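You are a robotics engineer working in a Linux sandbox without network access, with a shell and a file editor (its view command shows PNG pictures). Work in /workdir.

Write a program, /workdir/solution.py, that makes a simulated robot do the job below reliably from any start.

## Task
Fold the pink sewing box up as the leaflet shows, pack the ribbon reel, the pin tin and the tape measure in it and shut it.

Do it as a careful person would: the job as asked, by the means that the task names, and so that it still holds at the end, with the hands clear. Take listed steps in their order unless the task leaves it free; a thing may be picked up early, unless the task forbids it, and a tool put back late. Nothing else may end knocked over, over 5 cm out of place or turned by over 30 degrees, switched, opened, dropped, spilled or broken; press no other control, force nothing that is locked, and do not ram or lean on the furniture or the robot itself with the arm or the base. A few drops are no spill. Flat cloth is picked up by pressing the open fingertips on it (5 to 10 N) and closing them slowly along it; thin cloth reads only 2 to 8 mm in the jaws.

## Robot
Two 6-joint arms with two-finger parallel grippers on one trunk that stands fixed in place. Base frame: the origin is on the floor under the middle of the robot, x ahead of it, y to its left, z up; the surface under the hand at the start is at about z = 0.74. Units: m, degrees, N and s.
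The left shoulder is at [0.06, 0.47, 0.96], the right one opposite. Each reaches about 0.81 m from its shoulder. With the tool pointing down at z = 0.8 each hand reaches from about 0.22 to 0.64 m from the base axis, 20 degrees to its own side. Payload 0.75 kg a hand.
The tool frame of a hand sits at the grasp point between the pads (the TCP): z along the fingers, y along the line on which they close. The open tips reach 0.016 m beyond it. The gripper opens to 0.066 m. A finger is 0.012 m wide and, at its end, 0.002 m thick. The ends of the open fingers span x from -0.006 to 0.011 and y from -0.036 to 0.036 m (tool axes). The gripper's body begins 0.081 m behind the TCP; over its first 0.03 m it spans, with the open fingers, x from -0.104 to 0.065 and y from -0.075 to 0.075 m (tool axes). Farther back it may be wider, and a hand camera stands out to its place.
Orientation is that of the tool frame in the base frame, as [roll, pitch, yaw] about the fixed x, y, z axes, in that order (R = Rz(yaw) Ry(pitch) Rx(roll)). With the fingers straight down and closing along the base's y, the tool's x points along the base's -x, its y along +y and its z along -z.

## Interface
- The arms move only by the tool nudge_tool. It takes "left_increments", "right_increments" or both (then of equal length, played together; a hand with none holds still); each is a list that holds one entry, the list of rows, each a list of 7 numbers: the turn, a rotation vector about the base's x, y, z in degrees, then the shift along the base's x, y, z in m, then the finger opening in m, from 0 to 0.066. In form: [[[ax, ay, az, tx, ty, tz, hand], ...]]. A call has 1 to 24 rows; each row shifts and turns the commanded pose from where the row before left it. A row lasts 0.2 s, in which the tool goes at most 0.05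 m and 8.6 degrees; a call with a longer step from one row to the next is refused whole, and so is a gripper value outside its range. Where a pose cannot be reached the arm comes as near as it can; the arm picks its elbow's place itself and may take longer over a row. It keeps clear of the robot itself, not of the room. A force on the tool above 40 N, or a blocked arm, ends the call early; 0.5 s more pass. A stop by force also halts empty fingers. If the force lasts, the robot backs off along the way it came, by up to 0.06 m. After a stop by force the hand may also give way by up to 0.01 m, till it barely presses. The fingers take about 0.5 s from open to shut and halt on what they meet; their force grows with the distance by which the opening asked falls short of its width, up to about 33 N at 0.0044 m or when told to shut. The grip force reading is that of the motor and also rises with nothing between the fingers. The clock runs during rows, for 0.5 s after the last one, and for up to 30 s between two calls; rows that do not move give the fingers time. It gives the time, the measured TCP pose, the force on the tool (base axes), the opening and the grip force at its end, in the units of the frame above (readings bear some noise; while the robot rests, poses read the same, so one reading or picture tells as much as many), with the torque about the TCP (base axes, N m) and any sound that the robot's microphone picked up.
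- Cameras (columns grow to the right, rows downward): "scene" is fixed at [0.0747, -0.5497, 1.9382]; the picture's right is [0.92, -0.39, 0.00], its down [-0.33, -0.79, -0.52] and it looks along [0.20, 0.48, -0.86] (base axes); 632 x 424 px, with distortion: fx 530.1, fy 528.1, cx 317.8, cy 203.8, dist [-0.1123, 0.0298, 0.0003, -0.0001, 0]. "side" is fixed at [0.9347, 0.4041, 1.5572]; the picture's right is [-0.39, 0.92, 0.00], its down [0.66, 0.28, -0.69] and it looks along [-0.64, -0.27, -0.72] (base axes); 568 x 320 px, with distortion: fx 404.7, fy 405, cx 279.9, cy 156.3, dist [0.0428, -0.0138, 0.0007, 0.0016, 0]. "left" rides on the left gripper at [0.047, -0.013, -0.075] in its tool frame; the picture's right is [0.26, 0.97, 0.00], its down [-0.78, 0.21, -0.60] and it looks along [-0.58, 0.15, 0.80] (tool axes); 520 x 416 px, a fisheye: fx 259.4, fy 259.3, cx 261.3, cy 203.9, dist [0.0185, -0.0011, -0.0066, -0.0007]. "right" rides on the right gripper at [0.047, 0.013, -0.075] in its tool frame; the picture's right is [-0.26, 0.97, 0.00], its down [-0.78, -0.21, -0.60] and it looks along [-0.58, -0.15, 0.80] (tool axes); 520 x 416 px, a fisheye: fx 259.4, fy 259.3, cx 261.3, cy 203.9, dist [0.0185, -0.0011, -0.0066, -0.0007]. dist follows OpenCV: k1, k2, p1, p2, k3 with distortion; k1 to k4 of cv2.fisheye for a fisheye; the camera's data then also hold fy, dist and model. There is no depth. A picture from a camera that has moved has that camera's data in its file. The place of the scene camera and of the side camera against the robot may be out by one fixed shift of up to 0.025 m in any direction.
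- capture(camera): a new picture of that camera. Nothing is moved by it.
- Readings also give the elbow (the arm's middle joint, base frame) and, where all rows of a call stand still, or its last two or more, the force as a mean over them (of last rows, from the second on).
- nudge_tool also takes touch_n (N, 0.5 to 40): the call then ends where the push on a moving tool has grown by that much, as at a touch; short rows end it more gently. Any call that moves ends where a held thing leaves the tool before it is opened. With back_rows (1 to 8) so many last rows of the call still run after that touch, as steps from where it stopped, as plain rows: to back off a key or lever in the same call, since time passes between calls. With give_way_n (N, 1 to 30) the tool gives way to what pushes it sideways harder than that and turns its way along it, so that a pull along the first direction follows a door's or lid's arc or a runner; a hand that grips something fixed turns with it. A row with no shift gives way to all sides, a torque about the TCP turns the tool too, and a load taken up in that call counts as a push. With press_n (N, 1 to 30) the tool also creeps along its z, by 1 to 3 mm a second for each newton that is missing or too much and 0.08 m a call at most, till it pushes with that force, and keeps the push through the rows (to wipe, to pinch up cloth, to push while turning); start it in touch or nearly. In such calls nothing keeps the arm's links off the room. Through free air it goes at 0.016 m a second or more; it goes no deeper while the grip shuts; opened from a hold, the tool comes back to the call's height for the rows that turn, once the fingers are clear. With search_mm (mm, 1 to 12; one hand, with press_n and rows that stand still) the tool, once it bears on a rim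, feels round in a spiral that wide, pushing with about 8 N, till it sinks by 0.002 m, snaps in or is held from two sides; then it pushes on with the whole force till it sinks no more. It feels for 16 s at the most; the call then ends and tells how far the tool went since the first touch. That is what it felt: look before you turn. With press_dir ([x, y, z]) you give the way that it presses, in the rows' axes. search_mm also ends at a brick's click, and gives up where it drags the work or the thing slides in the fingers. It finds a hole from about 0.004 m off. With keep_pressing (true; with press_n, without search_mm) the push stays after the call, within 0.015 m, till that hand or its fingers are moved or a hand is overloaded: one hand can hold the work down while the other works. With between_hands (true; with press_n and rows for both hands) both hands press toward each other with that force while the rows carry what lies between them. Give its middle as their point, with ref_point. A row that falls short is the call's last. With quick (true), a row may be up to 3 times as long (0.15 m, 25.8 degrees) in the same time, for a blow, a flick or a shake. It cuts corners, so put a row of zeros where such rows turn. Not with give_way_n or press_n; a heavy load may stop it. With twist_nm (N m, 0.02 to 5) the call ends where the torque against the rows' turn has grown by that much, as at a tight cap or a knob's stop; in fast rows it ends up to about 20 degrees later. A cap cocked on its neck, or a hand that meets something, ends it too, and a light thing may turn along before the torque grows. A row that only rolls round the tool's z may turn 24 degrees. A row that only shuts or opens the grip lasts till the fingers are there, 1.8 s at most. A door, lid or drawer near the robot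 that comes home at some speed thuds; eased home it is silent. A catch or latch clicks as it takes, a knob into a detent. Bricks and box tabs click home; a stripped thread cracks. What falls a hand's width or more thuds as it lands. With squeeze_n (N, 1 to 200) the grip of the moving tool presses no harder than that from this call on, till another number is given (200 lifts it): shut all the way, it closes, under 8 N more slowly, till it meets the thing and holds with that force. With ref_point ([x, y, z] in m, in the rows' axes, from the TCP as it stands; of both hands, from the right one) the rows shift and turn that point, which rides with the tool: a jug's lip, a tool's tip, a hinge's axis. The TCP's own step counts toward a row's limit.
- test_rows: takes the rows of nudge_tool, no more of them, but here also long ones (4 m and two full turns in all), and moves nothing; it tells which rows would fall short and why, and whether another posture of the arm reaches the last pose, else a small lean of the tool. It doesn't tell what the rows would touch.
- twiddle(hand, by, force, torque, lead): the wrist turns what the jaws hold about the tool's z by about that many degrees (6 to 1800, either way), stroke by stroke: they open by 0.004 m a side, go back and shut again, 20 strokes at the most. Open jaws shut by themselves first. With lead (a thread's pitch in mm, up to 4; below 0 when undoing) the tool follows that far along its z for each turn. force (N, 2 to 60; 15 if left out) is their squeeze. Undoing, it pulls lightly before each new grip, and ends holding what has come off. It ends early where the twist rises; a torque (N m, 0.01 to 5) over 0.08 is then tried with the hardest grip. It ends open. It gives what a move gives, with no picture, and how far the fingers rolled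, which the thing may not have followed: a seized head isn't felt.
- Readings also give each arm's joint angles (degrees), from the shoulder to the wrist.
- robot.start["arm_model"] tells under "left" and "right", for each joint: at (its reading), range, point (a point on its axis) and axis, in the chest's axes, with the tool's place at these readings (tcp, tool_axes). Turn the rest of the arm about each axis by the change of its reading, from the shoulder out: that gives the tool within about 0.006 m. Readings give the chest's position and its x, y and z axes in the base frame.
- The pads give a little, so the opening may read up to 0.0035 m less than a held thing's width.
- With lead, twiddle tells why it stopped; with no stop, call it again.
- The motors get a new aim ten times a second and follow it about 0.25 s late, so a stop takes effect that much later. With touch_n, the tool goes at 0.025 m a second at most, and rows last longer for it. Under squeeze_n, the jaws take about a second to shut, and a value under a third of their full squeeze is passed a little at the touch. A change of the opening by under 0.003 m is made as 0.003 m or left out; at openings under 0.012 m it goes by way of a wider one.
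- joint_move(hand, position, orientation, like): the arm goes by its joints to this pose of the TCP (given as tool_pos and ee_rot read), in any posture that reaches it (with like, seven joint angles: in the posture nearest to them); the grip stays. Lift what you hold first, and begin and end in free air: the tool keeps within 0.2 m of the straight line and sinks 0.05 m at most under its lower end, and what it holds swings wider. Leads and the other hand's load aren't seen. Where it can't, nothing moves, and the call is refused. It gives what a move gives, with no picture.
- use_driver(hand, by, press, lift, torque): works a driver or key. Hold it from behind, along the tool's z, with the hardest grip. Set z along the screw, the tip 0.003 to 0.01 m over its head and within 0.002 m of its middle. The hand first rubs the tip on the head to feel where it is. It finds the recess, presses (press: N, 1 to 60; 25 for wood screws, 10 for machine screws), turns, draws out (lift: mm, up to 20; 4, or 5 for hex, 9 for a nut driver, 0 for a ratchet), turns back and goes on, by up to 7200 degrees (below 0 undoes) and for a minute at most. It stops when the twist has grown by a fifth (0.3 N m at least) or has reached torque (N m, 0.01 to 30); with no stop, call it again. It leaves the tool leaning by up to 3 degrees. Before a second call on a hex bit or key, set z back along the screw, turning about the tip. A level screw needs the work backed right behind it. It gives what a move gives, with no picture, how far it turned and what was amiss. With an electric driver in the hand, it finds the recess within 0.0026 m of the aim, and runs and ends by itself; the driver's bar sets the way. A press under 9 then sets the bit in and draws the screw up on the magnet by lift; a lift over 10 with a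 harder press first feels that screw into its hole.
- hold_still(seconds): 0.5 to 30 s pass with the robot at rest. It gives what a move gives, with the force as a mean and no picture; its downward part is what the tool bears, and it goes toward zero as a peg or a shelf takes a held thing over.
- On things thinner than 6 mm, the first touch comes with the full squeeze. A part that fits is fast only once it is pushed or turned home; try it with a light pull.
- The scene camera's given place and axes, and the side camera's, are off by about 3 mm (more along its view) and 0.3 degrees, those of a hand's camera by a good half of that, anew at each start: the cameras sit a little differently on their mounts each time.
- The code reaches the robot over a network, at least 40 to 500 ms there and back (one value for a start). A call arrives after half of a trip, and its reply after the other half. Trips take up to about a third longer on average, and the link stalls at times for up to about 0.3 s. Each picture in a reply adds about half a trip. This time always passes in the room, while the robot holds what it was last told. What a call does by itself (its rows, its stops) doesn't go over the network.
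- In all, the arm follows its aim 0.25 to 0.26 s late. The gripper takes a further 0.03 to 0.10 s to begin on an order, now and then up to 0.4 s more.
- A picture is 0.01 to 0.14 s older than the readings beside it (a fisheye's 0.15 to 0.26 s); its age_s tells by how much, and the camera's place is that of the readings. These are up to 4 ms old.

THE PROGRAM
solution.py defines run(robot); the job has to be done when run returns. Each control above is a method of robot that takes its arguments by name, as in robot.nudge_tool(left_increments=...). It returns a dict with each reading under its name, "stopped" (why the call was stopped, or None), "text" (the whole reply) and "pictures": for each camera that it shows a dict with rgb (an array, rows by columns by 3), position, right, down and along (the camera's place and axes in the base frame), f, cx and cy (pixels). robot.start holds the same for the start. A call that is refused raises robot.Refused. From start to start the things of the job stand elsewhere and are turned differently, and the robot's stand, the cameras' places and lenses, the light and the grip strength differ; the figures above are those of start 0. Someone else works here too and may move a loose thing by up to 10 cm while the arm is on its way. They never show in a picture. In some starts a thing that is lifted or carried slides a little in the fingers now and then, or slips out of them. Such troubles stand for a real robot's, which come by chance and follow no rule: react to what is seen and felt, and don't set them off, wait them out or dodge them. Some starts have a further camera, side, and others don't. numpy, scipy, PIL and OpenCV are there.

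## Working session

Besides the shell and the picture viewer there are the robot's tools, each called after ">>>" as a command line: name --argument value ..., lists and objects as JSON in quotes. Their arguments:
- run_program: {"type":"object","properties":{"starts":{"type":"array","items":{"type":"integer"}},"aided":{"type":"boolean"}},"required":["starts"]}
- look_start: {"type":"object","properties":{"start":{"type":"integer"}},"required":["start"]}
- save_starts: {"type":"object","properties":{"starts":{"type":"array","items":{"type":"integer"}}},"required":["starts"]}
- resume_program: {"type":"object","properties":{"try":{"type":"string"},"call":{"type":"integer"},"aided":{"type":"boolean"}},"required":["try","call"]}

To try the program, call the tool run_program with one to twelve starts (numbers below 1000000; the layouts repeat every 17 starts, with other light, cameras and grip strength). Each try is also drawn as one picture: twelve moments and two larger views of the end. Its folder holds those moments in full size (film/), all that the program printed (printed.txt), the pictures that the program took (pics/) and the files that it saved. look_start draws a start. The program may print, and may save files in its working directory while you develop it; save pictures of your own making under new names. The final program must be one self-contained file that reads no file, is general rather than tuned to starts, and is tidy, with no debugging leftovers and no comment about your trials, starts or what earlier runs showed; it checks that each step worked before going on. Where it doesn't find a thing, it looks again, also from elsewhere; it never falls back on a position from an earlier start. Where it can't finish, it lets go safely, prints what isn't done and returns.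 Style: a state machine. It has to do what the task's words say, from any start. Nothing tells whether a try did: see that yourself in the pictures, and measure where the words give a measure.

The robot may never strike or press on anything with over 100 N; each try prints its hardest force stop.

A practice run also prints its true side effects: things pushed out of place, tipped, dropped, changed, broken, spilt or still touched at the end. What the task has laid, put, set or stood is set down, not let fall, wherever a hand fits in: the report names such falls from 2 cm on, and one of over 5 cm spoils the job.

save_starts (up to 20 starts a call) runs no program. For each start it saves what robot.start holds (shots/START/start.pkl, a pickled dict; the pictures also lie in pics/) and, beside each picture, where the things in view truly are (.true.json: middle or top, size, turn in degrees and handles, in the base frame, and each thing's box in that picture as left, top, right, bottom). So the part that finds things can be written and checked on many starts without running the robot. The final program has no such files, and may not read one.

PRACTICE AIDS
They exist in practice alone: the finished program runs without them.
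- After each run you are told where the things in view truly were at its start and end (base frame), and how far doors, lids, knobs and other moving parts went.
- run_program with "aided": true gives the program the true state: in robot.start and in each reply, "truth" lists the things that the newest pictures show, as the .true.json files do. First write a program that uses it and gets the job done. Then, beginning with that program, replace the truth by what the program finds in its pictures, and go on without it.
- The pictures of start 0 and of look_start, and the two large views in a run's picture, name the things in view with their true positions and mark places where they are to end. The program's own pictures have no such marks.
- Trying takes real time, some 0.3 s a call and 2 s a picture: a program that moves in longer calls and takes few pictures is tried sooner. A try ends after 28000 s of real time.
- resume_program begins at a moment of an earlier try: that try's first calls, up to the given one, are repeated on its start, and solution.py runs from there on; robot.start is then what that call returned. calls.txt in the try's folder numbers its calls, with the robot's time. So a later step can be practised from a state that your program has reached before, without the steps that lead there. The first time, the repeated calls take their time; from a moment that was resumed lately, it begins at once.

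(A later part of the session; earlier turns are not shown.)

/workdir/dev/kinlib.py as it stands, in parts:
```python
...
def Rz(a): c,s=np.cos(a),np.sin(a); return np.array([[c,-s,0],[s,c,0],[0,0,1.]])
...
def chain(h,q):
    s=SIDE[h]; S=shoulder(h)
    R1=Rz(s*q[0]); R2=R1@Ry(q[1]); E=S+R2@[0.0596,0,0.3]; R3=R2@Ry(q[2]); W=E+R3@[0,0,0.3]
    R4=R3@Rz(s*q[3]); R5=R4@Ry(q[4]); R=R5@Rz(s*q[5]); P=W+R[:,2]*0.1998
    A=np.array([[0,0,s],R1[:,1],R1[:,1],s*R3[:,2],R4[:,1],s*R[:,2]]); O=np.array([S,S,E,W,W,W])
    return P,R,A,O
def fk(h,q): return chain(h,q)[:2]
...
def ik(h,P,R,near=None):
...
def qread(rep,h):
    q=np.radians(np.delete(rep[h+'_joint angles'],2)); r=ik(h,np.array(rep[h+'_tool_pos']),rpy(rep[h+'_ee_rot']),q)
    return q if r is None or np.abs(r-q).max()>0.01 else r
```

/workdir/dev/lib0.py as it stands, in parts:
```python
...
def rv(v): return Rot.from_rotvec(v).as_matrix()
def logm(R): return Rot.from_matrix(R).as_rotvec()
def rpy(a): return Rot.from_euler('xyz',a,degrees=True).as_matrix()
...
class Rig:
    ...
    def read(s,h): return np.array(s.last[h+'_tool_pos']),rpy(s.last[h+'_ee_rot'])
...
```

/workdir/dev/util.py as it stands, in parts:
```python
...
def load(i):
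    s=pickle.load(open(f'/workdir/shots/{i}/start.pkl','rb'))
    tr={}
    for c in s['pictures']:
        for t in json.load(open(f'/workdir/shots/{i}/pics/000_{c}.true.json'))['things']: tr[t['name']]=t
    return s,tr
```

```bash
cd /workdir; cat > dev/vis0.py <<'E'
from scipy.ndimage import map_coordinates
def project(cam,P,pose=None):
    o,C=pose if pose is not None else cam_pose(cam)
    x,y,z=np.moveaxis((np.asarray(P,float)-o)@C,-1,0); k=cam['dist']
    if cam['model']=='fisheye':
        r=np.hypot(x,y)+1e-12; t=np.arctan2(r,z); t2=t*t
        td=t*(1+t2*(k[0]+t2*(k[1]+t2*(k[2]+t2*k[3])))); a=x/r*td; b=y/r*td; bad=t>1.3
    else:
        a=x/z; b=y/z; r2=a*a+b*b; g=1+r2*(k[0]+r2*(k[1]+r2*k[4]))
        a,b=a*g+2*k[2]*a*b+k[3]*(r2+2*a*a), b*g+k[2]*(r2+2*b*b)+2*k[3]*a*b; bad=(z<=0)|(r2>1.2)
    uv=np.stack([cam['cx']+cam['f']*a,cam['cy']+cam['fy']*b],-1); uv[bad]=-1e4
    return uv
def cam_pose(cam):
    C=np.stack([cam['right'],cam['down'],cam['along']],1).astype(float); u,_,vt=np.linalg.svd(C)
    return np.array(cam['position'],float),u@vt
def pinkness(cam):
    if 'm' not in cam:
        c=cv2.GaussianBlur(cam['rgb'].astype(np.float32),(0,0),0.7)+3
        cam['m']=np.log(c[...,0]*c[...,2]/c[...,1]**2); cam['v']=c.max(2); cam['bg']=np.log(c[...,2]/c[...,1]); cam['lg']=np.log(c[...,0])
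    return cam['m']
def sample(img,uv,cval=0): return map_coordinates(img,[uv[...,1],uv[...,0]],order=1,cval=cval)
HALF=[(0,-201),(33,-201),(33,-203),(68,-203),(68,-201),(88,-201),(88,-153),(95,-152),(130,-152),(139,-137),(141,-93),(141,93),(139,135),(130,149),(95,149),(88,151),(110,165),(125,192),(125,307),(86,323),(80,329),(70,371),(0,371)]
def outline_points(half,step=0.005):
    H=np.array(half)/1000; poly=np.vstack([H,H[::-1]*[-1,1]]); P=[];N=[]
    for a,b in zip(poly[:-1],poly[1:]):
        L=np.linalg.norm(b-a)
        if L<0.012: continue
        t=(b-a)/L
        for s in np.linspace(0.004,L-0.004,max(1,int(L/step))): P.append([*(a+s*t),0]); N.append([t[1],-t[0],0])
    return np.array(P),np.array(N)
def fit_flat(cam,pose,P,N,ranges=(30,30,20,12,6,4,3,3)):
    m=pinkness(cam); o,C=pose
    for rng in ranges:
        Q=P.copy(); Q[:,2]=np.where(((o-P)*N).sum(1)>0,0.002,0.003)
        uv=project(cam,Q,(o,C)); T=np.cross([0,0,1],N)
        t=project(cam,Q+1e-3*T,(o,C))-uv; n=np.c_[t[:,1],-t[:,0]]; n/=np.linalg.norm(n,axis=1)[:,None]+1e-9
        n*=np.sign(((project(cam,Q+1e-3*N,(o,C))-uv)*n).sum(1))[:,None]
        s=np.arange(-rng-3,rng+3.01,0.5); pts=uv[:,None]+s[None,:,None]*n[:,None]
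        M=sample(m,pts); Vv=sample(cam['v'],pts)
        ins,out=M[:,:-12],M[:,12:]; ok=(ins>0.2)&(out<0.05)&(Vv[:,:-12]>55)&(Vv[:,12:]>55)
        gr=(M[:,4:-8]-M[:,8:-4])*ok; k=gr.argmax(1); i=np.arange(len(P)); good=gr[i,k]>0.1
        w=np.maximum(gr-0.6*gr[i,k][:,None],0)*(np.abs(np.arange(gr.shape[1])-k[:,None])<5); d=(w*s[6:-6]).sum(1)/(w.sum(1)+1e-9)
        if good.sum()<20: return (o,C),0,99
        tgt=uv+d[:,None]*n; Qg,ng,tg=Q[good],n[good],tgt[good]
        for it in range(4):
            u0=project(cam,Qg,(o,C)); r=((tg-u0)*ng).sum(1); J=[]
            for j in range(6):
                e=np.zeros(6); e[j]=1e-5; J.append(((project(cam,Qg,(o+e[:3],rv(e[3:])@C))-u0)*ng).sum(1)/1e-5)
            J=np.array(J).T; sc=max(0.4,1.5*np.median(np.abs(r))); W=1/(1+(r/sc)**2)
            dx=np.linalg.solve(J.T@(J*W[:,None])+np.diag([1e3]*3+[50]*3)*sc**2,J.T@(W*r)); o=o+dx[:3]; C=rv(dx[3:])@C
    return (o,C),int((np.abs(r)<1.2).sum()),float(np.median(np.abs(r)))
def box_pose(t):
    return np.array([t['centre'][0],t['centre'][1],0.74]),Rz(np.radians(t['yaw']))
E
cat > dev/an4.py <<'E'
for f in ('lib0','kinlib','vis0'): exec(open(f'/workdir/dev/{f}.py').read())
P,N=outline_points(HALF)
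u=np.arange(-0.15,0.15,0.0004); v=np.arange(0.38,-0.215,-0.0004); U,V=np.meshgrid(u,v); G=np.stack([U,V,np.full_like(U,0.003)],-1)
accm=np.zeros(U.shape); accl=np.zeros(U.shape); cnt=np.zeros(U.shape); out=[]
for run in ('003_start9','003_start26','003_start15'):
    for l in pickle.load(open(f'/workdir/runs/{run}/log.pkl','rb')):
        cam=l['pic']; t=[t for t in l['truth'] if t['name']=='pink sewing box']
        if t: c,B=box_pose(t[0])
        o,C=cam_pose(cam); (o2,C2),n,r=fit_flat(cam,(B.T@(o-c),B.T@C),P,N)
        h=l['cam']; p,R=np.array(l['last'][h+'_tool_pos']),rpy(l['last'][h+'_ee_rot'])
        dR=B@C2@C.T; p2=c+B@o2+dR@(p-o)
        out.append((run,l['tag'],h,qread(l['last'],h),p,R,p2,dR@R,n,r,np.array(l['last'][h+'_wrist_force'])))
        if n>80 and r<0.6:
            uv=project(cam,G,(o2,C2)); w=(sample(cam['v'],uv)>60)/np.linalg.norm(G-o2,axis=-1)**4*cv2.erode((cam['v']>60).astype(np.uint8),np.ones((7,7)))[np.clip(uv[...,1],0,415).astype(int),np.clip(uv[...,0],0,519).astype(int)]
            accm+=w*sample(cam['m'],uv); lg=cam['lg']-cv2.medianBlur(cam['rgb'][...,0].copy(),15).astype(np.float32).clip(1).__array__().__class__.astype(np.log(cv2.medianBlur(cam['rgb'][...,0].copy(),15)+3.0),np.float32) if False else cam['lg']-np.log(cv2.medianBlur(cam['rgb'][...,0].copy(),15)+3.0); accl+=w*sample(lg,uv); cnt+=w
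pickle.dump(out,open('/workdir/dev/poses.pkl','wb'))
A=accm/(cnt+1e-9); L=accl/(cnt+1e-9); np.savez('/workdir/dev/avg.npz',A=A,L=L,u=u,v=v)
im=cv2.cvtColor(np.clip((A+0.15)*450,0,255).astype(np.uint8),cv2.COLOR_GRAY2BGR); H=np.array(HALF)/1000; poly=np.vstack([H,H[::-1]*[-1,1]])
cv2.polylines(im,[np.c_[(poly[:,0]+0.15)/0.0004,(0.38-poly[:,1])/0.0004].round().astype(np.int32)],True,(0,0,255),1)
cv2.imwrite('/workdir/v/a.png',np.hstack([im,cv2.cvtColor(np.clip(200+L*900,0,255).astype(np.uint8),cv2.COLOR_GRAY2BGR)]))
for o in out:
    if o[0]!='003_start26' and o[1][0] in '015': print(o[0][-7:],o[1],o[2],((o[6]-o[4])*1000).round(1),np.degrees(logm(o[7]@o[5].T)).round(1),o[8],round(o[9],2))
E
python3 dev/an4.py
```

```text
_start9 0a left [2.2 2.9 3.1] [-1.6  0.2  1.9] 129 0.32
_start9 0a right [1.7 1.2 4.6] [-1.2  0.  -1.6] 165 0.31
_start9 0_8 left [2.7 0.4 3.6] [-1.2  0.3  2. ] 139 0.74
_start9 0_8 right [-0.6 -0.1  1.6] [-1.4 -0.8 -1.7] 177 0.32
_start9 0_9 left [ 1.1 -2.   7.7] [-1.1  0.8  2.5] 153 0.21
_start9 0_9 right [-0.1 -0.   2.5] [-0.7 -0.5 -1.5] 163 0.39
_start9 1a left [3.6 1.2 4.5] [-0.6  1.3  2.2] 97 0.25
_start9 1a right [-1.3 -2.7  0.3] [-1.2  0.3 -1.3] 144 0.28
_start9 1_8 left [-0.7  0.4  2.7] [-0.6  0.2  2.4] 137 0.25
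_start9 1_8 right [-2.4 -1.  -0.9] [-1.5 -0.2 -1.5] 146 0.25
_start9 1_9 left [ 5.6 11.   0.8] [-2.1  1.2  1.4] 89 0.2
_start9 1_9 right [ 0.7 -4.  -2.6] [-0.4  0.2 -0.7] 128 0.32
_start9 5a left [-7.4  2.6 13.6] [-0.6  0.1  3.4] 117 0.19
_start9 5a right [  5.5  10.6 -11.5] [0.9 0.2 0.1] 129 0.22
_start9 5_8 left [-4.7  0.9  5.5] [-1.6 -0.4  3.2] 90 0.23
_start9 5_8 right [-1.2 -1.1 -2. ] [-0.  -0.1 -0.5] 142 0.22
_start9 5_9 left [-1.4 11.6  2.7] [-1.9  0.8  2.2] 72 0.18
_start9 5_9 right [ -6.9  13.  -10.5] [ 1.9 -0.4  0.1] 48 0.11
start15 0a left [-0.9 -0.8  5. ] [ 0.1 -2.1 -4.1] 118 0.32
start15 0a right [ 2.6 -4.3 -1.1] [-3.8  1.4  1.9] 169 0.28
start15 0_8 left [3.  0.4 2.5] [-0.9 -1.7 -4.5] 161 0.71
start15 0_8 right [ 0.7 -5.8 -1.3] [-3.7  0.8  1.9] 192 0.39
start15 0_9 left [ 0.8 -3.   7.6] [ 1.1 -1.3 -3.7] 160 0.26
start15 0_9 right [ 3.4 -4.6 -4.9] [-3.5  1.3  1.9] 163 0.27
start15 1a left [-6.5  6.6  5.7] [ 0.7 -4.2 -2.2] 100 0.24
start15 1a right [-4.   0.4 -2.7] [-2.4  1.4  3.3] 133 0.24
start15 1_8 left [-1.2  2.9  1.2] [-0.2 -4.1 -3.1] 140 0.32
start15 1_8 right [-4.4 -1.8 -2.1] [-2.1  1.3  3.2] 180 0.33
start15 1_9 left [ 5.3  5.  -1. ] [ 0.1 -3.  -3.5] 91 0.17
start15 1_9 right [-1.7 -0.3 -6.7] [-2.   1.4  3.8] 139 0.27
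start15 5a left [7.2 0.3 3.7] [-0.4 -0.5 -4.3] 143 0.53
start15 5a right [ 2.3 -2.1  2.1] [-5.   0.2  0.8] 140 0.44
start15 5_8 left [5.5 0.4 4.6] [-1.1 -0.4 -4.2] 129 0.54
start15 5_8 right [ 7.7 -5.3  4.4] [-4.4  1.2  0.9] 114 0.42
start15 5_9 left [17.1 -3.5 -1.7] [ 1.4  1.  -3.2] 142 0.42
start15 5_9 right [15.8 -3.8  3. ] [-4.2  3.   0.4] 125 0.36
```

View /workdir/v/a.png

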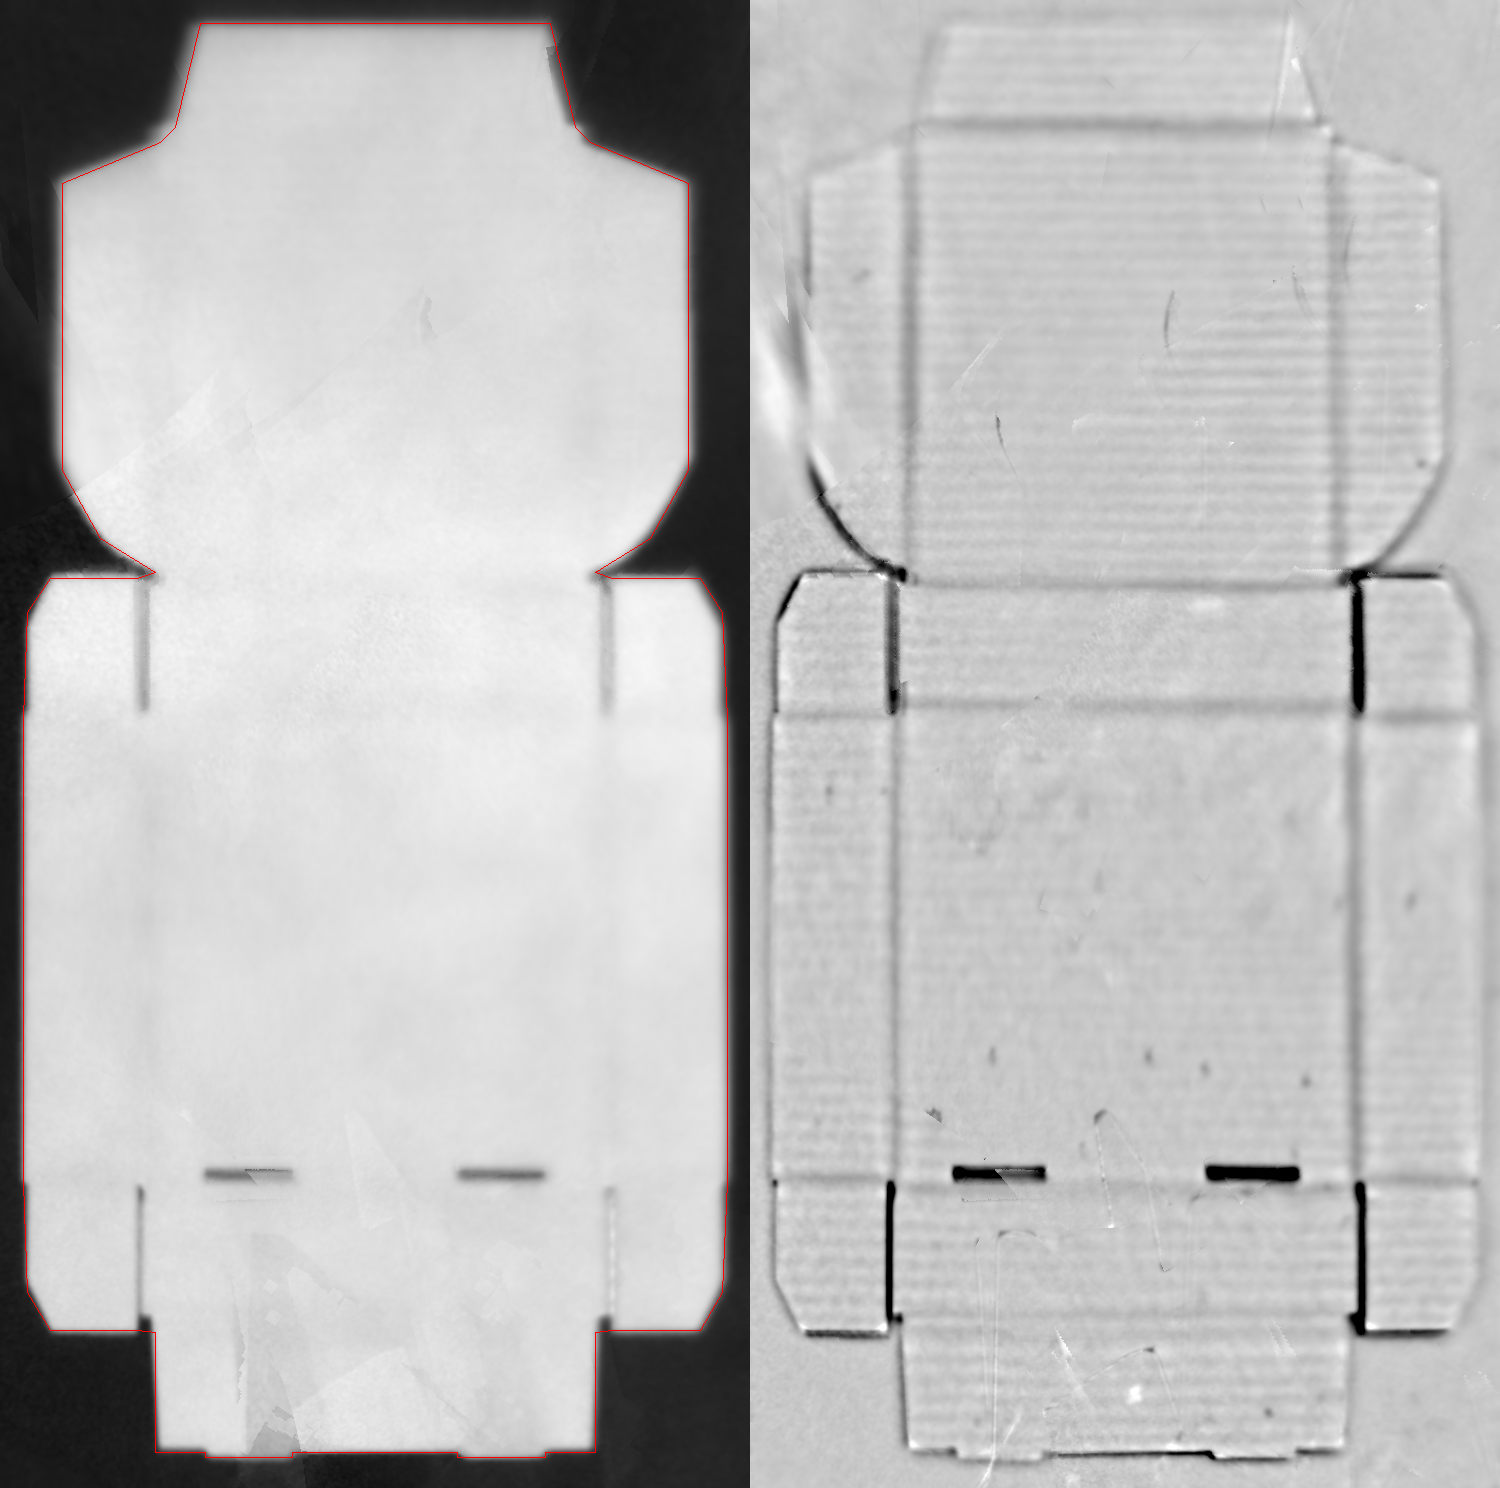

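```bash
cd /workdir; cat > dev/an5.py <<'E'
import numpy as np,cv2
d=np.load('/workdir/dev/avg.npz'); A,L,u,v=d['A'],d['L'],d['u'],d['v']
def cross(x,y,th=0.125):
    k=np.nonzero((y[:-1]-th)*(y[1:]-th)<0)[0]; return np.round(1000*(x[k]+(th-y[k])/(y[k+1]-y[k])*(x[k+1]-x[k])),1)
for vv in (-195,-160,-148,-143,-137,-130,-100,-88,0,88,100,130,138,145,153,156,160,165,170,180,190,195,200,250,300,310,316,322,326,332,350,366):
    i=np.argmin(abs(v-vv/1000)); print('v',vv,cross(u,A[i-1:i+2].mean(0)))
for uu in (-110,-80,-50,0,50,80,110):
    i=np.argmin(abs(u-uu/1000)); print('u',uu,cross(v,A[:,i-5:i+6].mean(1)))
from scipy.signal import find_peaks
for a,b in ((-0.06,0.06),(0.1,0.125),(-0.125,-0.1),(-0.06,-0.04)):
    y=-L[:,(u>a)&(u<b)].mean(1); print('vlines',a,np.round(v[find_peaks(y,prominence=0.018)[0]]*1000,1))
for a,b in ((-0.08,0.08),(0.2,0.3),(0.1,0.14),(-0.14,-0.1)):
    y=-L[(v>a)&(v<b)].mean(0); print('ulines',a,np.round(u[find_peaks(y,prominence=0.018)[0]]*1000,1))
i=np.argmin(abs(v+0.0895)); print(cross(u,A[i-1:i+2].mean(0),0.25))
E
python3 dev/an5.py
```

```text
v -195 [-86.9  87.3]
v -160 [-88.9  89. ]
v -148 [-131.7  -95.   -89.9   90.2   94.1  132. ]
v -143 [-134.2  134.5]
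v -137 [-137.2  137.5]
v -130 [-139.5  139.6]
v -100 [-139.4  139.4]
v -88 [-141.2  -52.1  -49.5  -48.8  -48.8  -47.6  -47.6  -46.4  -46.3  141. ]
v 0 [-141.   141.1]
v 88 [-141.   140.7]
v 100 [-139.1  138.8]
v 130 [-139.   138.2]
v 138 [-135.6  134.5]
v 145 [-132.1  130.7]
v 153 [-93.1  95.1]
v 156 [-98.4  99.3]
v 160 [-104.7  103.6]
v 165 [-109.6  108.3]
v 170 [-113.5  111.9]
v 180 [-120.2  118.3]
v 190 [-124.2  123.4]
v 195 [-126.   125.7]
v 200 [-127.   126.8]
v 250 [-126.9  126.2]
v 300 [-126.4  125.3]
v 310 [-121.2  119. ]
v 316 [-106.  103.]
v 322 [-91.4  86.6]
v 326 [-87.7  83.3]
v 332 [-82.7  77.7]
v 350 [-76.8  72.1]
v 366 [-72.1  70. ]
u -110 [ 314.4  165.6  151.  -152.9]
u -80 [ 336.8 -199.5]
u -50 [ 370.6  -87.5  -88.1 -203.2]
u 0 [ 370.6 -200.7]
u 50 [ 370.4  -89.3  -90.7 -203.1]
u 80 [ 330.6 -199.9]
u 110 [ 313.5  167.   150.  -152.7]
vlines -0.06 [ 330.   145.6   98.   -89.2 -145.2 -188.  -201.6]
vlines 0.1 [ 149.6   93.2  -91.6 -152.8]
vlines -0.125 [ 270.8  165.2  151.6   94.   -91.2 -154. ]
vlines -0.06 [ 330.   145.6   98.4  -89.6 -152.4 -188.  -204.8]
ulines -0.08 [-142.8  -92.    91.6]
ulines 0.2 [-128.   -86.    83.6  128. ]
ulines 0.1 [-140.   -93.2   92.8  141.6]
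ulines -0.14 [-140.8  -94.4   94.8  142.8]
[-140.1  -68.8  -33.3   32.6   68.4  139.3]
```

```bash
cd /workdir; python3 - <<'E'
import re
s=open('dev/vis0.py').read()
s=re.sub(r"HALF=\[.*\]\n","HALF=[(0,-200.5),(33,-200.5),(33,-203.3),(68.5,-203.3),(68.5,-200.2),(86.8,-200),(89.3,-153),(95,-152.6),(129.5,-152.6),(139.4,-133),(139.4,-94),(141,-93),(141,93),(139,94),(139,130),(129,150),(95,150),(90,151),(104,160),(113,170),(121,183),(126.5,197),(126.5,307),(86,323.5),(81,329),(70,370.5),(0,370.5)]\n",s)
s=s.replace("if L<0.012: continue","if L<0.012: continue")
s+='''
CREASES=[((-85,96.5),(85,96.5)),((-80,146.2),(80,146.2)),((-75,329),(75,329)),((-25,-96.5),(25,-96.5))]+[((k*a[0],a[1]),(k*b[0],b[1])) for k in (1,-1) for a,b in [((91.5,-85),(91.5,85)),((86,160),(86,318)),((100,93.2),(135,93.2)),((100,-93.2),(135,-93.2))]]
'''
open('dev/vis0.py','w').write(s)
E
python3 dev/an4.py > /dev/null; cat > dev/an6.py <<'E'
for f in ('lib0','kinlib','vis0'): exec(open(f'/workdir/dev/{f}.py').read())
from scipy.optimize import least_squares
np.set_printoptions(precision=1,suppress=True,linewidth=220,formatter={'float':lambda x:f'{x:5.1f}'})
out=pickle.load(open('/workdir/dev/poses.pkl','rb'))
for run in ('003_start9','003_start15'):
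  for h in ('left','right'):
    print(run,h)
    for o in out:
        if o[0]==run and o[2]==h and o[8]>110:
            q=ik(h,o[6],o[7],o[3]); e=logm(o[7]@o[5].T)
            print(f'{o[1]:4}',np.degrees(o[3]),'dq',np.degrees(q-o[3]),'dp',(o[6]-o[4])*1000,'w',np.degrees(e),'tool',np.degrees(o[5].T@e),o[8],round(o[9],2))
E
python3 dev/an6.py
```

```text
003_start9 left
0a   [ 27.8   3.0 110.1  10.9  63.7  20.3] dq [ -0.9  -0.5   0.0   1.4  -0.0   0.6] dp [  1.6   0.7   4.0] w [ -1.4   0.2   2.0] tool [  1.4  -0.2  -2.0] 154 0.19
0_8  [ 30.7   4.3 113.2  13.8  66.3  23.4] dq [ -0.9  -0.7   0.2   1.3  -0.2   0.5] dp [  1.5   0.6   3.7] w [ -1.2   0.1   2.0] tool [  1.5  -0.3  -1.8] 177 0.28
0_9  [ 24.9   0.6 107.2   8.3  61.1  17.4] dq [ -0.6  -0.6  -0.1   1.2   0.2   1.4] dp [  0.2   0.2   5.4] w [ -1.4   0.3   2.2] tool [  1.1  -0.3  -2.4] 172 0.16
1_8  [ 34.7  19.3 120.3  63.5  43.3 -13.9] dq [ -0.4  -0.9   0.9   1.4  -0.4   0.6] dp [  1.1   1.6   3.7] w [ -0.5   0.7   2.2] tool [  0.9  -0.8  -2.0] 160 0.16
2a   [ 30.2   8.6 121.6  44.2  28.5 -68.3] dq [  0.0  -1.9   2.2   2.8  -1.8  -0.3] dp [ -3.8   3.0   4.8] w [ -1.5  -0.3   2.5] tool [ -1.1  -1.6  -2.3] 154 0.19
2_8  [ 33.2   9.7 125.0  48.0  30.9 -66.3] dq [ -0.5  -1.1   1.1   1.9  -0.6   0.2] dp [  0.3   2.9   4.2] w [ -1.1   0.3   2.4] tool [ -0.4  -1.3  -2.3] 147 0.18
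2_9  [ 27.6   6.1 119.0  42.3  25.5 -72.3] dq [ -0.0  -1.9   1.3   0.0  -0.8   2.6] dp [ -2.9   3.5   7.9] w [ -1.3   0.1   2.5] tool [ -1.1  -0.8  -2.4] 136 0.13
4a   [ 29.5  11.4 124.9  66.4  18.2 -86.4] dq [  1.0  -2.5   2.3   0.6  -2.6   2.8] dp [ -6.3   3.8   6.7] w [ -0.5  -0.3   3.2] tool [ -2.0  -0.6  -2.5] 129 0.19
4_8  [ 29.3  12.3 127.4  67.3  25.1 -83.4] dq [ -0.1  -1.3   1.7   3.6  -1.0  -1.1] dp [ -2.1   3.5   3.5] w [ -1.1   0.1   2.6] tool [ -0.8  -1.3  -2.4] 155 0.21
4_9  [ 24.8  11.7 122.6  72.2  18.7 -99.8] dq [ -0.0  -1.8   1.0  -1.6  -0.8   4.3] dp [ -2.0   4.4   7.2] w [ -0.8   0.6   2.7] tool [ -1.1  -0.1  -2.6] 121 0.11
5a   [ 26.0   9.8 121.9  52.2  17.4 -73.0] dq [  0.2  -1.9   1.2  -1.2  -0.8   4.4] dp [ -3.0   3.3   8.1] w [ -1.3   0.4   2.9] tool [ -1.0  -0.6  -3.0] 122 0.13
003_start9 right
0a   [ 46.0  13.3  99.6  20.6  50.0  38.2] dq [  0.7  -0.1  -0.8  -2.5   0.6   3.9] dp [  0.5   0.5   3.2] w [ -1.1  -0.3  -1.8] tool [  1.1  -1.0   1.5] 174 0.16
0_8  [ 49.2  16.5 101.3  23.3  52.5  42.1] dq [  0.8  -0.4  -0.1  -2.5  -0.2   4.0] dp [ -0.2  -0.3   1.3] w [ -1.3  -0.8  -1.8] tool [  1.0  -1.5   1.5] 185 0.19
0_9  [ 43.5  13.0  95.8  17.5  46.9  36.1] dq [  0.9  -0.4  -0.4  -2.8   0.2   4.0] dp [ -1.0   0.8   3.6] w [ -0.8  -0.5  -1.7] tool [  1.0  -1.2   1.1] 169 0.17
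1a   [ 46.0  23.5 106.3  56.6  29.6   3.9] dq [  0.6  -0.6   0.4  -3.1  -0.9   4.5] dp [ -1.8  -2.1   0.2] w [ -1.2   0.2  -1.4] tool [  1.2  -0.8   1.2] 151 0.18
1_8  [ 49.1  26.4 109.6  60.3  31.6   5.9] dq [  0.9  -0.6   0.5  -2.8  -1.5   4.4] dp [ -2.3  -1.8  -0.9] w [ -1.5  -0.2  -1.5] tool [  1.3  -1.2   1.2] 161 0.19
1_9  [ 43.2  23.0 104.3  54.3  26.3  -0.0] dq [  0.3  -0.5   0.6  -2.0  -0.9   2.9] dp [ -1.1  -2.5  -0.7] w [ -0.7   0.2  -1.2] tool [  0.9  -0.6   0.9] 135 0.19
2a   [ 49.1  19.8 107.1  14.9  20.7 -20.2] dq [  1.0  -0.4   0.1  -4.6  -0.3   5.9] dp [ -2.9   2.1   2.3] w [ -0.2  -0.4  -1.2] tool [  1.1  -0.0   0.8] 178 0.22
2_8  [ 52.5  20.5 110.6  16.3  22.9 -15.6] dq [  0.7  -0.6   0.8  -2.9  -1.1   4.0] dp [ -2.0  -1.0   0.8] w [ -0.0  -0.7  -1.1] tool [  1.0  -0.4   0.7] 169 0.17
2_9  [ 46.5  16.7 105.1  11.5  17.6 -22.9] dq [  0.7  -0.1   0.6  -2.8  -1.3   3.8] dp [ -2.2   2.3  -0.2] w [  0.5  -0.4  -0.9] tool [  0.7  -0.6   0.7] 143 0.16
3_9  [ 49.4  22.9 104.5 -33.7  21.6  47.5] dq [  1.0  -0.4   0.8  -4.7  -0.6   5.7] dp [ -4.2   3.5   1.7] w [  0.7  -1.0  -0.4] tool [  0.2  -1.2   0.4] 128 0.17
4a   [ 50.0  22.7 110.0   0.3   2.8   1.9] dq [  0.4  -0.2   0.8 -18.6  -1.3  19.3] dp [ -2.4   0.7   0.2] w [  0.7  -0.4  -0.4] tool [  0.1  -0.8   0.4] 177 0.17
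4_8  [ 49.3  23.4 113.9  83.9   7.3 -78.9] dq [  0.5  -0.5   0.9   2.3  -1.4  -1.1] dp [ -2.6  -2.8  -0.7] w [ -0.4   0.0  -1.2] tool [  1.0   0.1   0.8] 169 0.22
4_9  [ 44.5  22.9 107.1  80.0   2.4 -86.2] dq [  0.5   1.5  -0.7  29.1  -0.4 -28.2] dp [  1.6   5.2  -6.5] w [  0.5   0.1  -0.4] tool [  0.1  -0.3   0.6] 138 0.15
5a   [ 44.5  22.7 107.1  79.0   2.0 -84.5] dq [  0.4   1.3  -0.5  37.6  -0.2 -36.8] dp [  0.7   4.7  -5.9] w [  0.5   0.1  -0.4] tool [  0.1  -0.3   0.6] 136 0.17
5_8  [ 49.6  24.1 107.8 111.7  -5.3 -111.7] dq [  0.5  -0.2   0.7  -7.1  -0.9   8.0] dp [ -2.8  -1.4  -1.0] w [ -0.1  -0.1  -0.8] tool [  0.7   0.1   0.4] 148 0.17
003_start15 left
0a   [ 20.2   7.5 103.8  11.2  66.4  14.0] dq [ -0.0  -0.8   0.3  -0.2  -0.7  -4.3] dp [  1.1   0.6   3.5] w [ -0.2  -1.9  -4.2] tool [  0.1  -1.1   4.5] 151 0.23
0_8  [ 23.0   9.4 107.2  14.3  68.8  17.1] dq [ -0.1  -0.4  -0.0  -0.2  -0.5  -4.7] dp [  2.6   0.4   2.4] w [ -0.9  -1.8  -4.4] tool [  0.1  -1.0   4.8] 206 0.37
0_9  [ 17.2   5.4 101.7   8.8  63.2  10.8] dq [  0.3  -0.7  -0.0  -0.6  -0.2  -3.6] dp [  0.2  -0.8   5.3] w [  0.7  -1.7  -3.9] tool [ -0.3  -1.0   4.3] 175 0.16
1_8  [ 26.9  22.8 115.0  59.8  48.8 -14.9] dq [  0.1  -1.0   1.0  -0.1  -1.2  -4.8] dp [ -0.7   2.4   1.3] w [ -0.2  -4.0  -3.1] tool [ -0.4  -1.0   4.9] 164 0.21
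2a   [ 22.0  12.5 116.4  45.0  33.4 -74.4] dq [  0.4  -1.9   2.5   1.2  -2.5  -5.6] dp [ -4.9   2.4   3.4] w [  1.1  -4.1  -2.9] tool [ -1.8  -0.8   4.8] 157 0.22
2_8  [ 24.9  13.4 119.7  48.0  36.3 -71.6] dq [  0.4  -1.4   1.5   0.2  -1.7  -4.5] dp [ -2.6   2.0   2.8] w [  0.8  -3.7  -3.1] tool [ -1.4  -0.5   4.7] 147 0.18
2_9  [ 19.3   9.8 113.6  41.4  31.2 -76.4] dq [  0.2  -2.0   2.3   1.0  -2.1  -5.6] dp [ -4.9   3.1   4.9] w [  1.7  -4.0  -2.9] tool [ -1.7  -0.7   4.9] 113 0.14
4a   [ 20.2  24.1 121.1  87.9  47.2 -134.4] dq [ -0.3  -0.9   1.6   0.5  -0.7  -5.6] dp [ -3.4   5.7  -0.6] w [  1.1  -4.1  -2.1] tool [ -0.7   0.6   4.6] 163 0.14
4_8  [ 23.3  27.0 123.6  91.4  49.8 -132.3] dq [ -0.4  -0.9   1.5   0.3  -0.6  -5.6] dp [ -3.6   6.0  -0.7] w [  0.7  -4.2  -2.2] tool [ -0.6   0.6   4.7] 146 0.18
4_9  [ 17.8  23.0 118.0  84.5  44.3 -136.5] dq [ -0.3  -1.0   1.6   0.6  -0.8  -5.6] dp [ -3.4   5.3   0.0] w [  1.4  -4.0  -2.1] tool [ -0.7   0.6   4.6] 153 0.16
5a   [ 27.8   0.3 101.5   4.2  74.4  54.7] dq [ -0.5   0.3  -1.1   0.2   0.2  -4.8] dp [  5.0   0.1   3.8] w [ -0.3  -0.8  -4.3] tool [  0.6  -0.2   4.4] 187 0.34
5_8  [ 30.7   3.3 103.8   6.9  77.8  57.8] dq [ -0.1  -0.1  -0.6  -0.0  -0.0  -4.4] dp [  3.0  -0.8   3.6] w [ -0.9  -1.0  -4.2] tool [  0.6  -0.4   4.4] 146 0.25
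5_9  [ 24.8  -0.5  98.2   1.6  71.8  51.8] dq [ -0.4  -0.8   0.6   0.1  -1.0  -5.0] dp [  1.3   2.3   2.6] w [  0.2  -1.6  -4.4] tool [  1.0  -0.8   4.5] 167 0.27
003_start15 right
0a   [ 44.2  24.4  82.2  19.3  57.0  38.1] dq [  0.1   1.9  -3.6  -2.7   5.3   0.6] dp [  1.3  -4.3  -1.9] w [ -3.8   1.1   1.8] tool [  3.8   1.6  -1.3] 177 0.15
0_8  [ 47.4  27.4  84.9  22.5  58.9  41.3] dq [  0.0   1.5  -2.9  -2.8   4.8   0.8] dp [  0.9  -6.0  -1.7] w [ -3.7   0.8   1.9] tool [  3.9   1.1  -1.0] 224 0.2
0_9  [ 41.7  23.8  79.3  16.7  53.2  35.2] dq [  0.0   2.0  -3.9  -2.5   5.3   0.3] dp [  1.7  -3.4  -3.1] w [ -3.7   1.2   1.6] tool [  3.5   1.9  -1.5] 172 0.15
1a   [ 44.2  32.5  90.5  47.9  35.5  11.9] dq [ -0.1   1.3  -2.8  -4.0   4.6   2.1] dp [ -3.9  -0.2  -3.1] w [ -2.3   1.4   3.2] tool [  2.3   3.1  -1.7] 145 0.15
1_8  [ 47.1  35.1  93.9  51.1  37.9  14.4] dq [ -0.0   1.0  -2.4  -4.0   4.2   2.1] dp [ -4.4  -1.5  -2.2] w [ -2.1   1.3   3.2] tool [  2.6   2.7  -1.6] 215 0.2
1_9  [ 41.2  32.1  88.4  45.6  32.7   8.2] dq [ -0.0   1.4  -2.7  -3.6   4.4   1.4] dp [ -4.2   1.1  -4.7] w [ -2.3   1.3   3.3] tool [  1.8   3.2  -2.0] 145 0.14
2a   [ 46.7  29.4  91.8  15.3  27.2 -22.5] dq [  0.1   1.4  -2.6  -2.8   4.5   0.5] dp [ -0.6  -1.2  -5.4] w [ -3.4   1.0   2.1] tool [ -0.3   3.4  -2.2] 175 0.2
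2_8  [ 49.7  29.6  95.9  17.9  29.4 -19.5] dq [ -0.2   1.1  -2.1  -2.4   4.2  -0.2] dp [ -0.2  -4.2  -4.8] w [ -3.2   0.9   2.3] tool [ -0.0   3.4  -2.2] 173 0.16
2_9  [ 44.2  26.1  90.4  12.3  23.4 -25.7] dq [ -0.0   1.5  -2.6  -2.0   4.5  -0.1] dp [  0.2  -0.7  -7.4] w [ -3.3   1.3   1.7] tool [ -0.8   3.3  -2.0] 120 0.19
4a   [ 46.9  37.6  96.5 100.1  25.6 -119.8] dq [ -0.1   1.2  -2.3  -5.1   3.2   3.0] dp [ -6.0   8.2   0.6] w [  0.5   0.3   4.1] tool [ -3.6  -0.4  -2.0] 202 0.16
4_8  [ 49.6  40.6  99.0 103.9  28.9 -118.1] dq [ -0.2   1.1  -2.3  -5.2   3.2   3.0] dp [ -5.5   7.5   1.7] w [  0.8   0.4   4.0] tool [ -3.6  -0.1  -1.9] 162 0.11
4_9  [ 43.8  37.2  93.4  97.4  23.5 -123.7] dq [  0.1   1.4  -2.6  -5.6   3.2   3.5] dp [ -6.1  10.4  -0.1] w [  0.2   0.2   4.2] tool [ -3.5  -0.7  -2.1] 201 0.17
5a   [ 49.6  20.7  79.1   6.1  69.4  79.6] dq [  0.7   1.9  -3.5  -3.2   4.9   0.8] dp [  1.6  -4.2  -0.1] w [ -4.6  -0.1   0.8] tool [  3.9  -2.3  -1.0] 138 0.16
5_8  [ 52.3  21.9  81.4   9.1  72.4  82.7] dq [  0.0   2.1  -4.0  -2.6   5.6   0.3] dp [  5.0  -6.1   1.6] w [ -4.4   0.4   1.0] tool [  4.0  -2.0  -0.6] 113 0.13
5_9  [ 46.7  18.3  75.6   3.2  66.9  77.3] dq [ -0.7   3.9  -7.0  -1.3   7.5  -0.8] dp [ 10.2  -4.4   0.7] w [ -4.2   1.9   0.5] tool [  4.5  -0.4  -0.7] 123 0.15
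```

```bash
cd /workdir; python3 - <<'E'
s=open('dev/vis0.py').read()
s=s.replace("    return (o,C),int((np.abs(r)<1.2).sum())","    k=np.abs(r)<1.0; cam['obs']=(Qg[k],ng[k],tg[k])\n    return (o,C),int((np.abs(r)<1.2).sum())")
open('dev/vis0.py','w').write(s)
E
cat > dev/an7.py <<'E'
for f in ('lib0','kinlib','vis0'): exec(open(f'/workdir/dev/{f}.py').read())
from scipy.optimize import least_squares
np.set_printoptions(precision=1,suppress=True,linewidth=220,formatter={'float':lambda x:f'{x:5.2f}'})
def grav(h,q):
    P,R,A,O=chain(h,q); E,W=O[2],O[3]; S=O[0]
    pts=[(S+0.7*(E-S),0.8,2),(E+0.4*(W-E),0.8,3),(W+0.09*R[:,2]-0.01*R[:,0],0.8,6)]
    t=np.zeros(6)
    for p,m,n in pts: t[:n]+=np.cross(A[:n],p-O[:n])@np.array([0,0,-9.81*m])
    return t
P,N=outline_points(HALF)
for run in ('003_start9','003_start26','003_start15'):
    log=pickle.load(open(f'/workdir/runs/{run}/log.pkl','rb')); D={'left':[],'right':[]}
    for l in log:
        cam=l['pic']; t=[t for t in l['truth'] if t['name']=='pink sewing box']
        if t: c,B=box_pose(t[0])
        o,C=cam_pose(cam); (o2,C2),n,r=fit_flat(cam,(B.T@(o-c),B.T@C),P,N)
        h=l['cam']; p,R=np.array(l['last'][h+'_tool_pos']),rpy(l['last'][h+'_ee_rot']); q=qread(l['last'],h)
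        if n>60 and r<0.4 and abs(q[4])>0.15: D[h].append((cam,q,R.T@(o-p),R.T@C,grav(h,q),{'8':1,'9':-1}.get(l['tag'][-1],0)))
    for h in D:
        def res(x,use):
            x=x*use; out=[]
            for cam,q,co,cC,G,sg in D[h]:
                p,R=fk(h,q+np.radians(x[:6]+x[12:18]*G+x[18:24]*sg)); o=p+R@(co+x[6:9]/1000); C=R@rv(np.radians(x[9:12]))@cC
                Q,n,t=cam['obs']; B2=Rz(np.radians(x[26]))@B
                out.append(((project(cam,Q,(B2.T@(o-c-[x[24]/1000,x[25]/1000,0]),B2.T@C))-t)*n).sum(1)[::2])
            return np.concatenate(out+[x[6:9]/1.5*2,x[9:12]/0.15*2,x[12:24]*0.5,x[24:26]/0.3*2,x[26:]/0.3*2])
        for name,idx in (('off',[*range(12),24,25,26]),('flex',[*range(18),24,25,26]),('all',range(27))):
            use=np.zeros(27); use[list(idx)]=1
            r=least_squares(res,np.zeros(27),args=(use,),max_nfev=12); x=r.x*use
            print(run[4:],h,name,round(r.fun.std(),2),x[:6],'cam',x[6:12], *(('flex',x[13:17]) if name!='off' else ()),*(('back',x[18:24]) if name=='all' else ()))
E
python3 dev/an7.py
```

```text
start9 left off 0.78 [-0.07 -0.34  0.16  0.93 -0.60  1.80] cam [ 2.01  0.09 -2.44  0.04 -0.26 -0.00]
start9 left flex 0.74 [-0.13 -1.85  0.67  0.80 -0.73  1.87] cam [ 1.18 -0.30 -0.64  0.09 -0.15  0.00] flex [ 0.19 -0.01 -0.55  0.02]
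start9 left all 0.69 [-0.19 -2.02  0.96  0.90 -0.79  1.94] cam [ 1.23 -0.73 -0.48  0.01 -0.15  0.00] flex [ 0.18 -0.03 -0.46  0.03] back [ 0.09  0.19 -0.20 -0.01  0.03  0.05]
start9 right off 0.59 [ 0.27 -0.58  0.86 -1.54 -0.90  2.34] cam [ 0.40  1.40  0.30  0.16 -0.12 -0.01]
start9 right flex 0.52 [ 0.36 -0.78  1.37 -1.64 -1.08  2.44] cam [ 0.30  1.42  0.07  0.32 -0.11 -0.01] flex [ 0.03 -0.18 -1.24  0.67]
start9 right all 0.46 [ 0.45 -0.56  1.41 -1.67 -1.06  2.30] cam [-0.20  1.01 -0.37  0.37 -0.09 -0.01] flex [ 0.02 -0.26 -0.99  1.01] back [-0.08  0.02 -0.06 -0.00  0.12  0.03]
start26 left off 0.68 [-0.07 -0.32  0.13  0.84 -0.57  1.90] cam [ 3.38 -1.42 -2.79  0.07 -0.27  0.00]
start26 left flex 0.63 [-0.15 -1.58  0.56  0.77 -0.62  1.89] cam [ 2.61 -1.85 -1.44  0.09 -0.20  0.01] flex [ 0.17 -0.03 -0.33 -0.14]
start26 left all 0.59 [-0.20 -1.72  0.77  0.86 -0.66  1.96] cam [ 2.70 -2.23 -1.33  0.02 -0.20  0.01] flex [ 0.16 -0.04 -0.26 -0.12] back [ 0.09  0.16 -0.17 -0.01  0.01  0.05]
start26 right off 0.58 [ 0.28 -0.39  0.65 -1.45 -0.83  2.43] cam [ 1.48  0.67  1.46  0.07 -0.12 -0.00]
start26 right flex 0.52 [ 0.36 -0.58  1.13 -1.56 -1.02  2.54] cam [ 1.47  0.72  1.25  0.23 -0.11 -0.00] flex [ 0.03 -0.17 -1.30  0.61]
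start26 right all 0.43 [ 0.47 -0.12  1.17 -1.58 -1.01  2.37] cam [ 0.84  0.12  0.55  0.28 -0.08  0.00] flex [-0.01 -0.27 -0.89  1.02] back [-0.09  0.00 -0.05 -0.02  0.14  0.04]
start15 left off 0.58 [ 0.22 -0.50  0.47 -0.31 -1.08 -4.18] cam [ 0.58 -0.49 -1.79 -0.01 -0.18  0.00]
start15 left flex 0.55 [ 0.16 -1.08  0.77 -0.24 -1.05 -4.22] cam [ 0.33 -0.65 -1.18 -0.05 -0.16  0.00] flex [ 0.08 -0.06  0.12  0.07]
start15 left all 0.5 [ 0.07 -1.20  1.00 -0.14 -1.03 -4.11] cam [ 0.37 -0.76 -0.54 -0.07 -0.17  0.01] flex [ 0.07 -0.10  0.32  0.18] back [ 0.10 -0.00 -0.04  0.00 -0.03 -0.00]
start15 right off 0.72 [ 0.00  0.72 -0.83 -2.20  2.86  0.38] cam [-0.64  1.05 -0.97  0.20  0.10 -0.01]
start15 right flex 0.7 [ 0.00  0.47 -1.01 -2.20  2.81  0.48] cam [-0.54  1.34 -0.68  0.26  0.09 -0.01] flex [ 0.03  0.07 -0.29  0.17]
start15 right all 0.57 [ 0.15  2.14 -0.65 -2.43  2.87  0.34] cam [-1.12  0.81 -2.27  0.26  0.16 -0.01] flex [-0.15 -0.18 -0.85  0.18] back [-0.12 -0.10  0.10  0.04  0.03  0.00]
```

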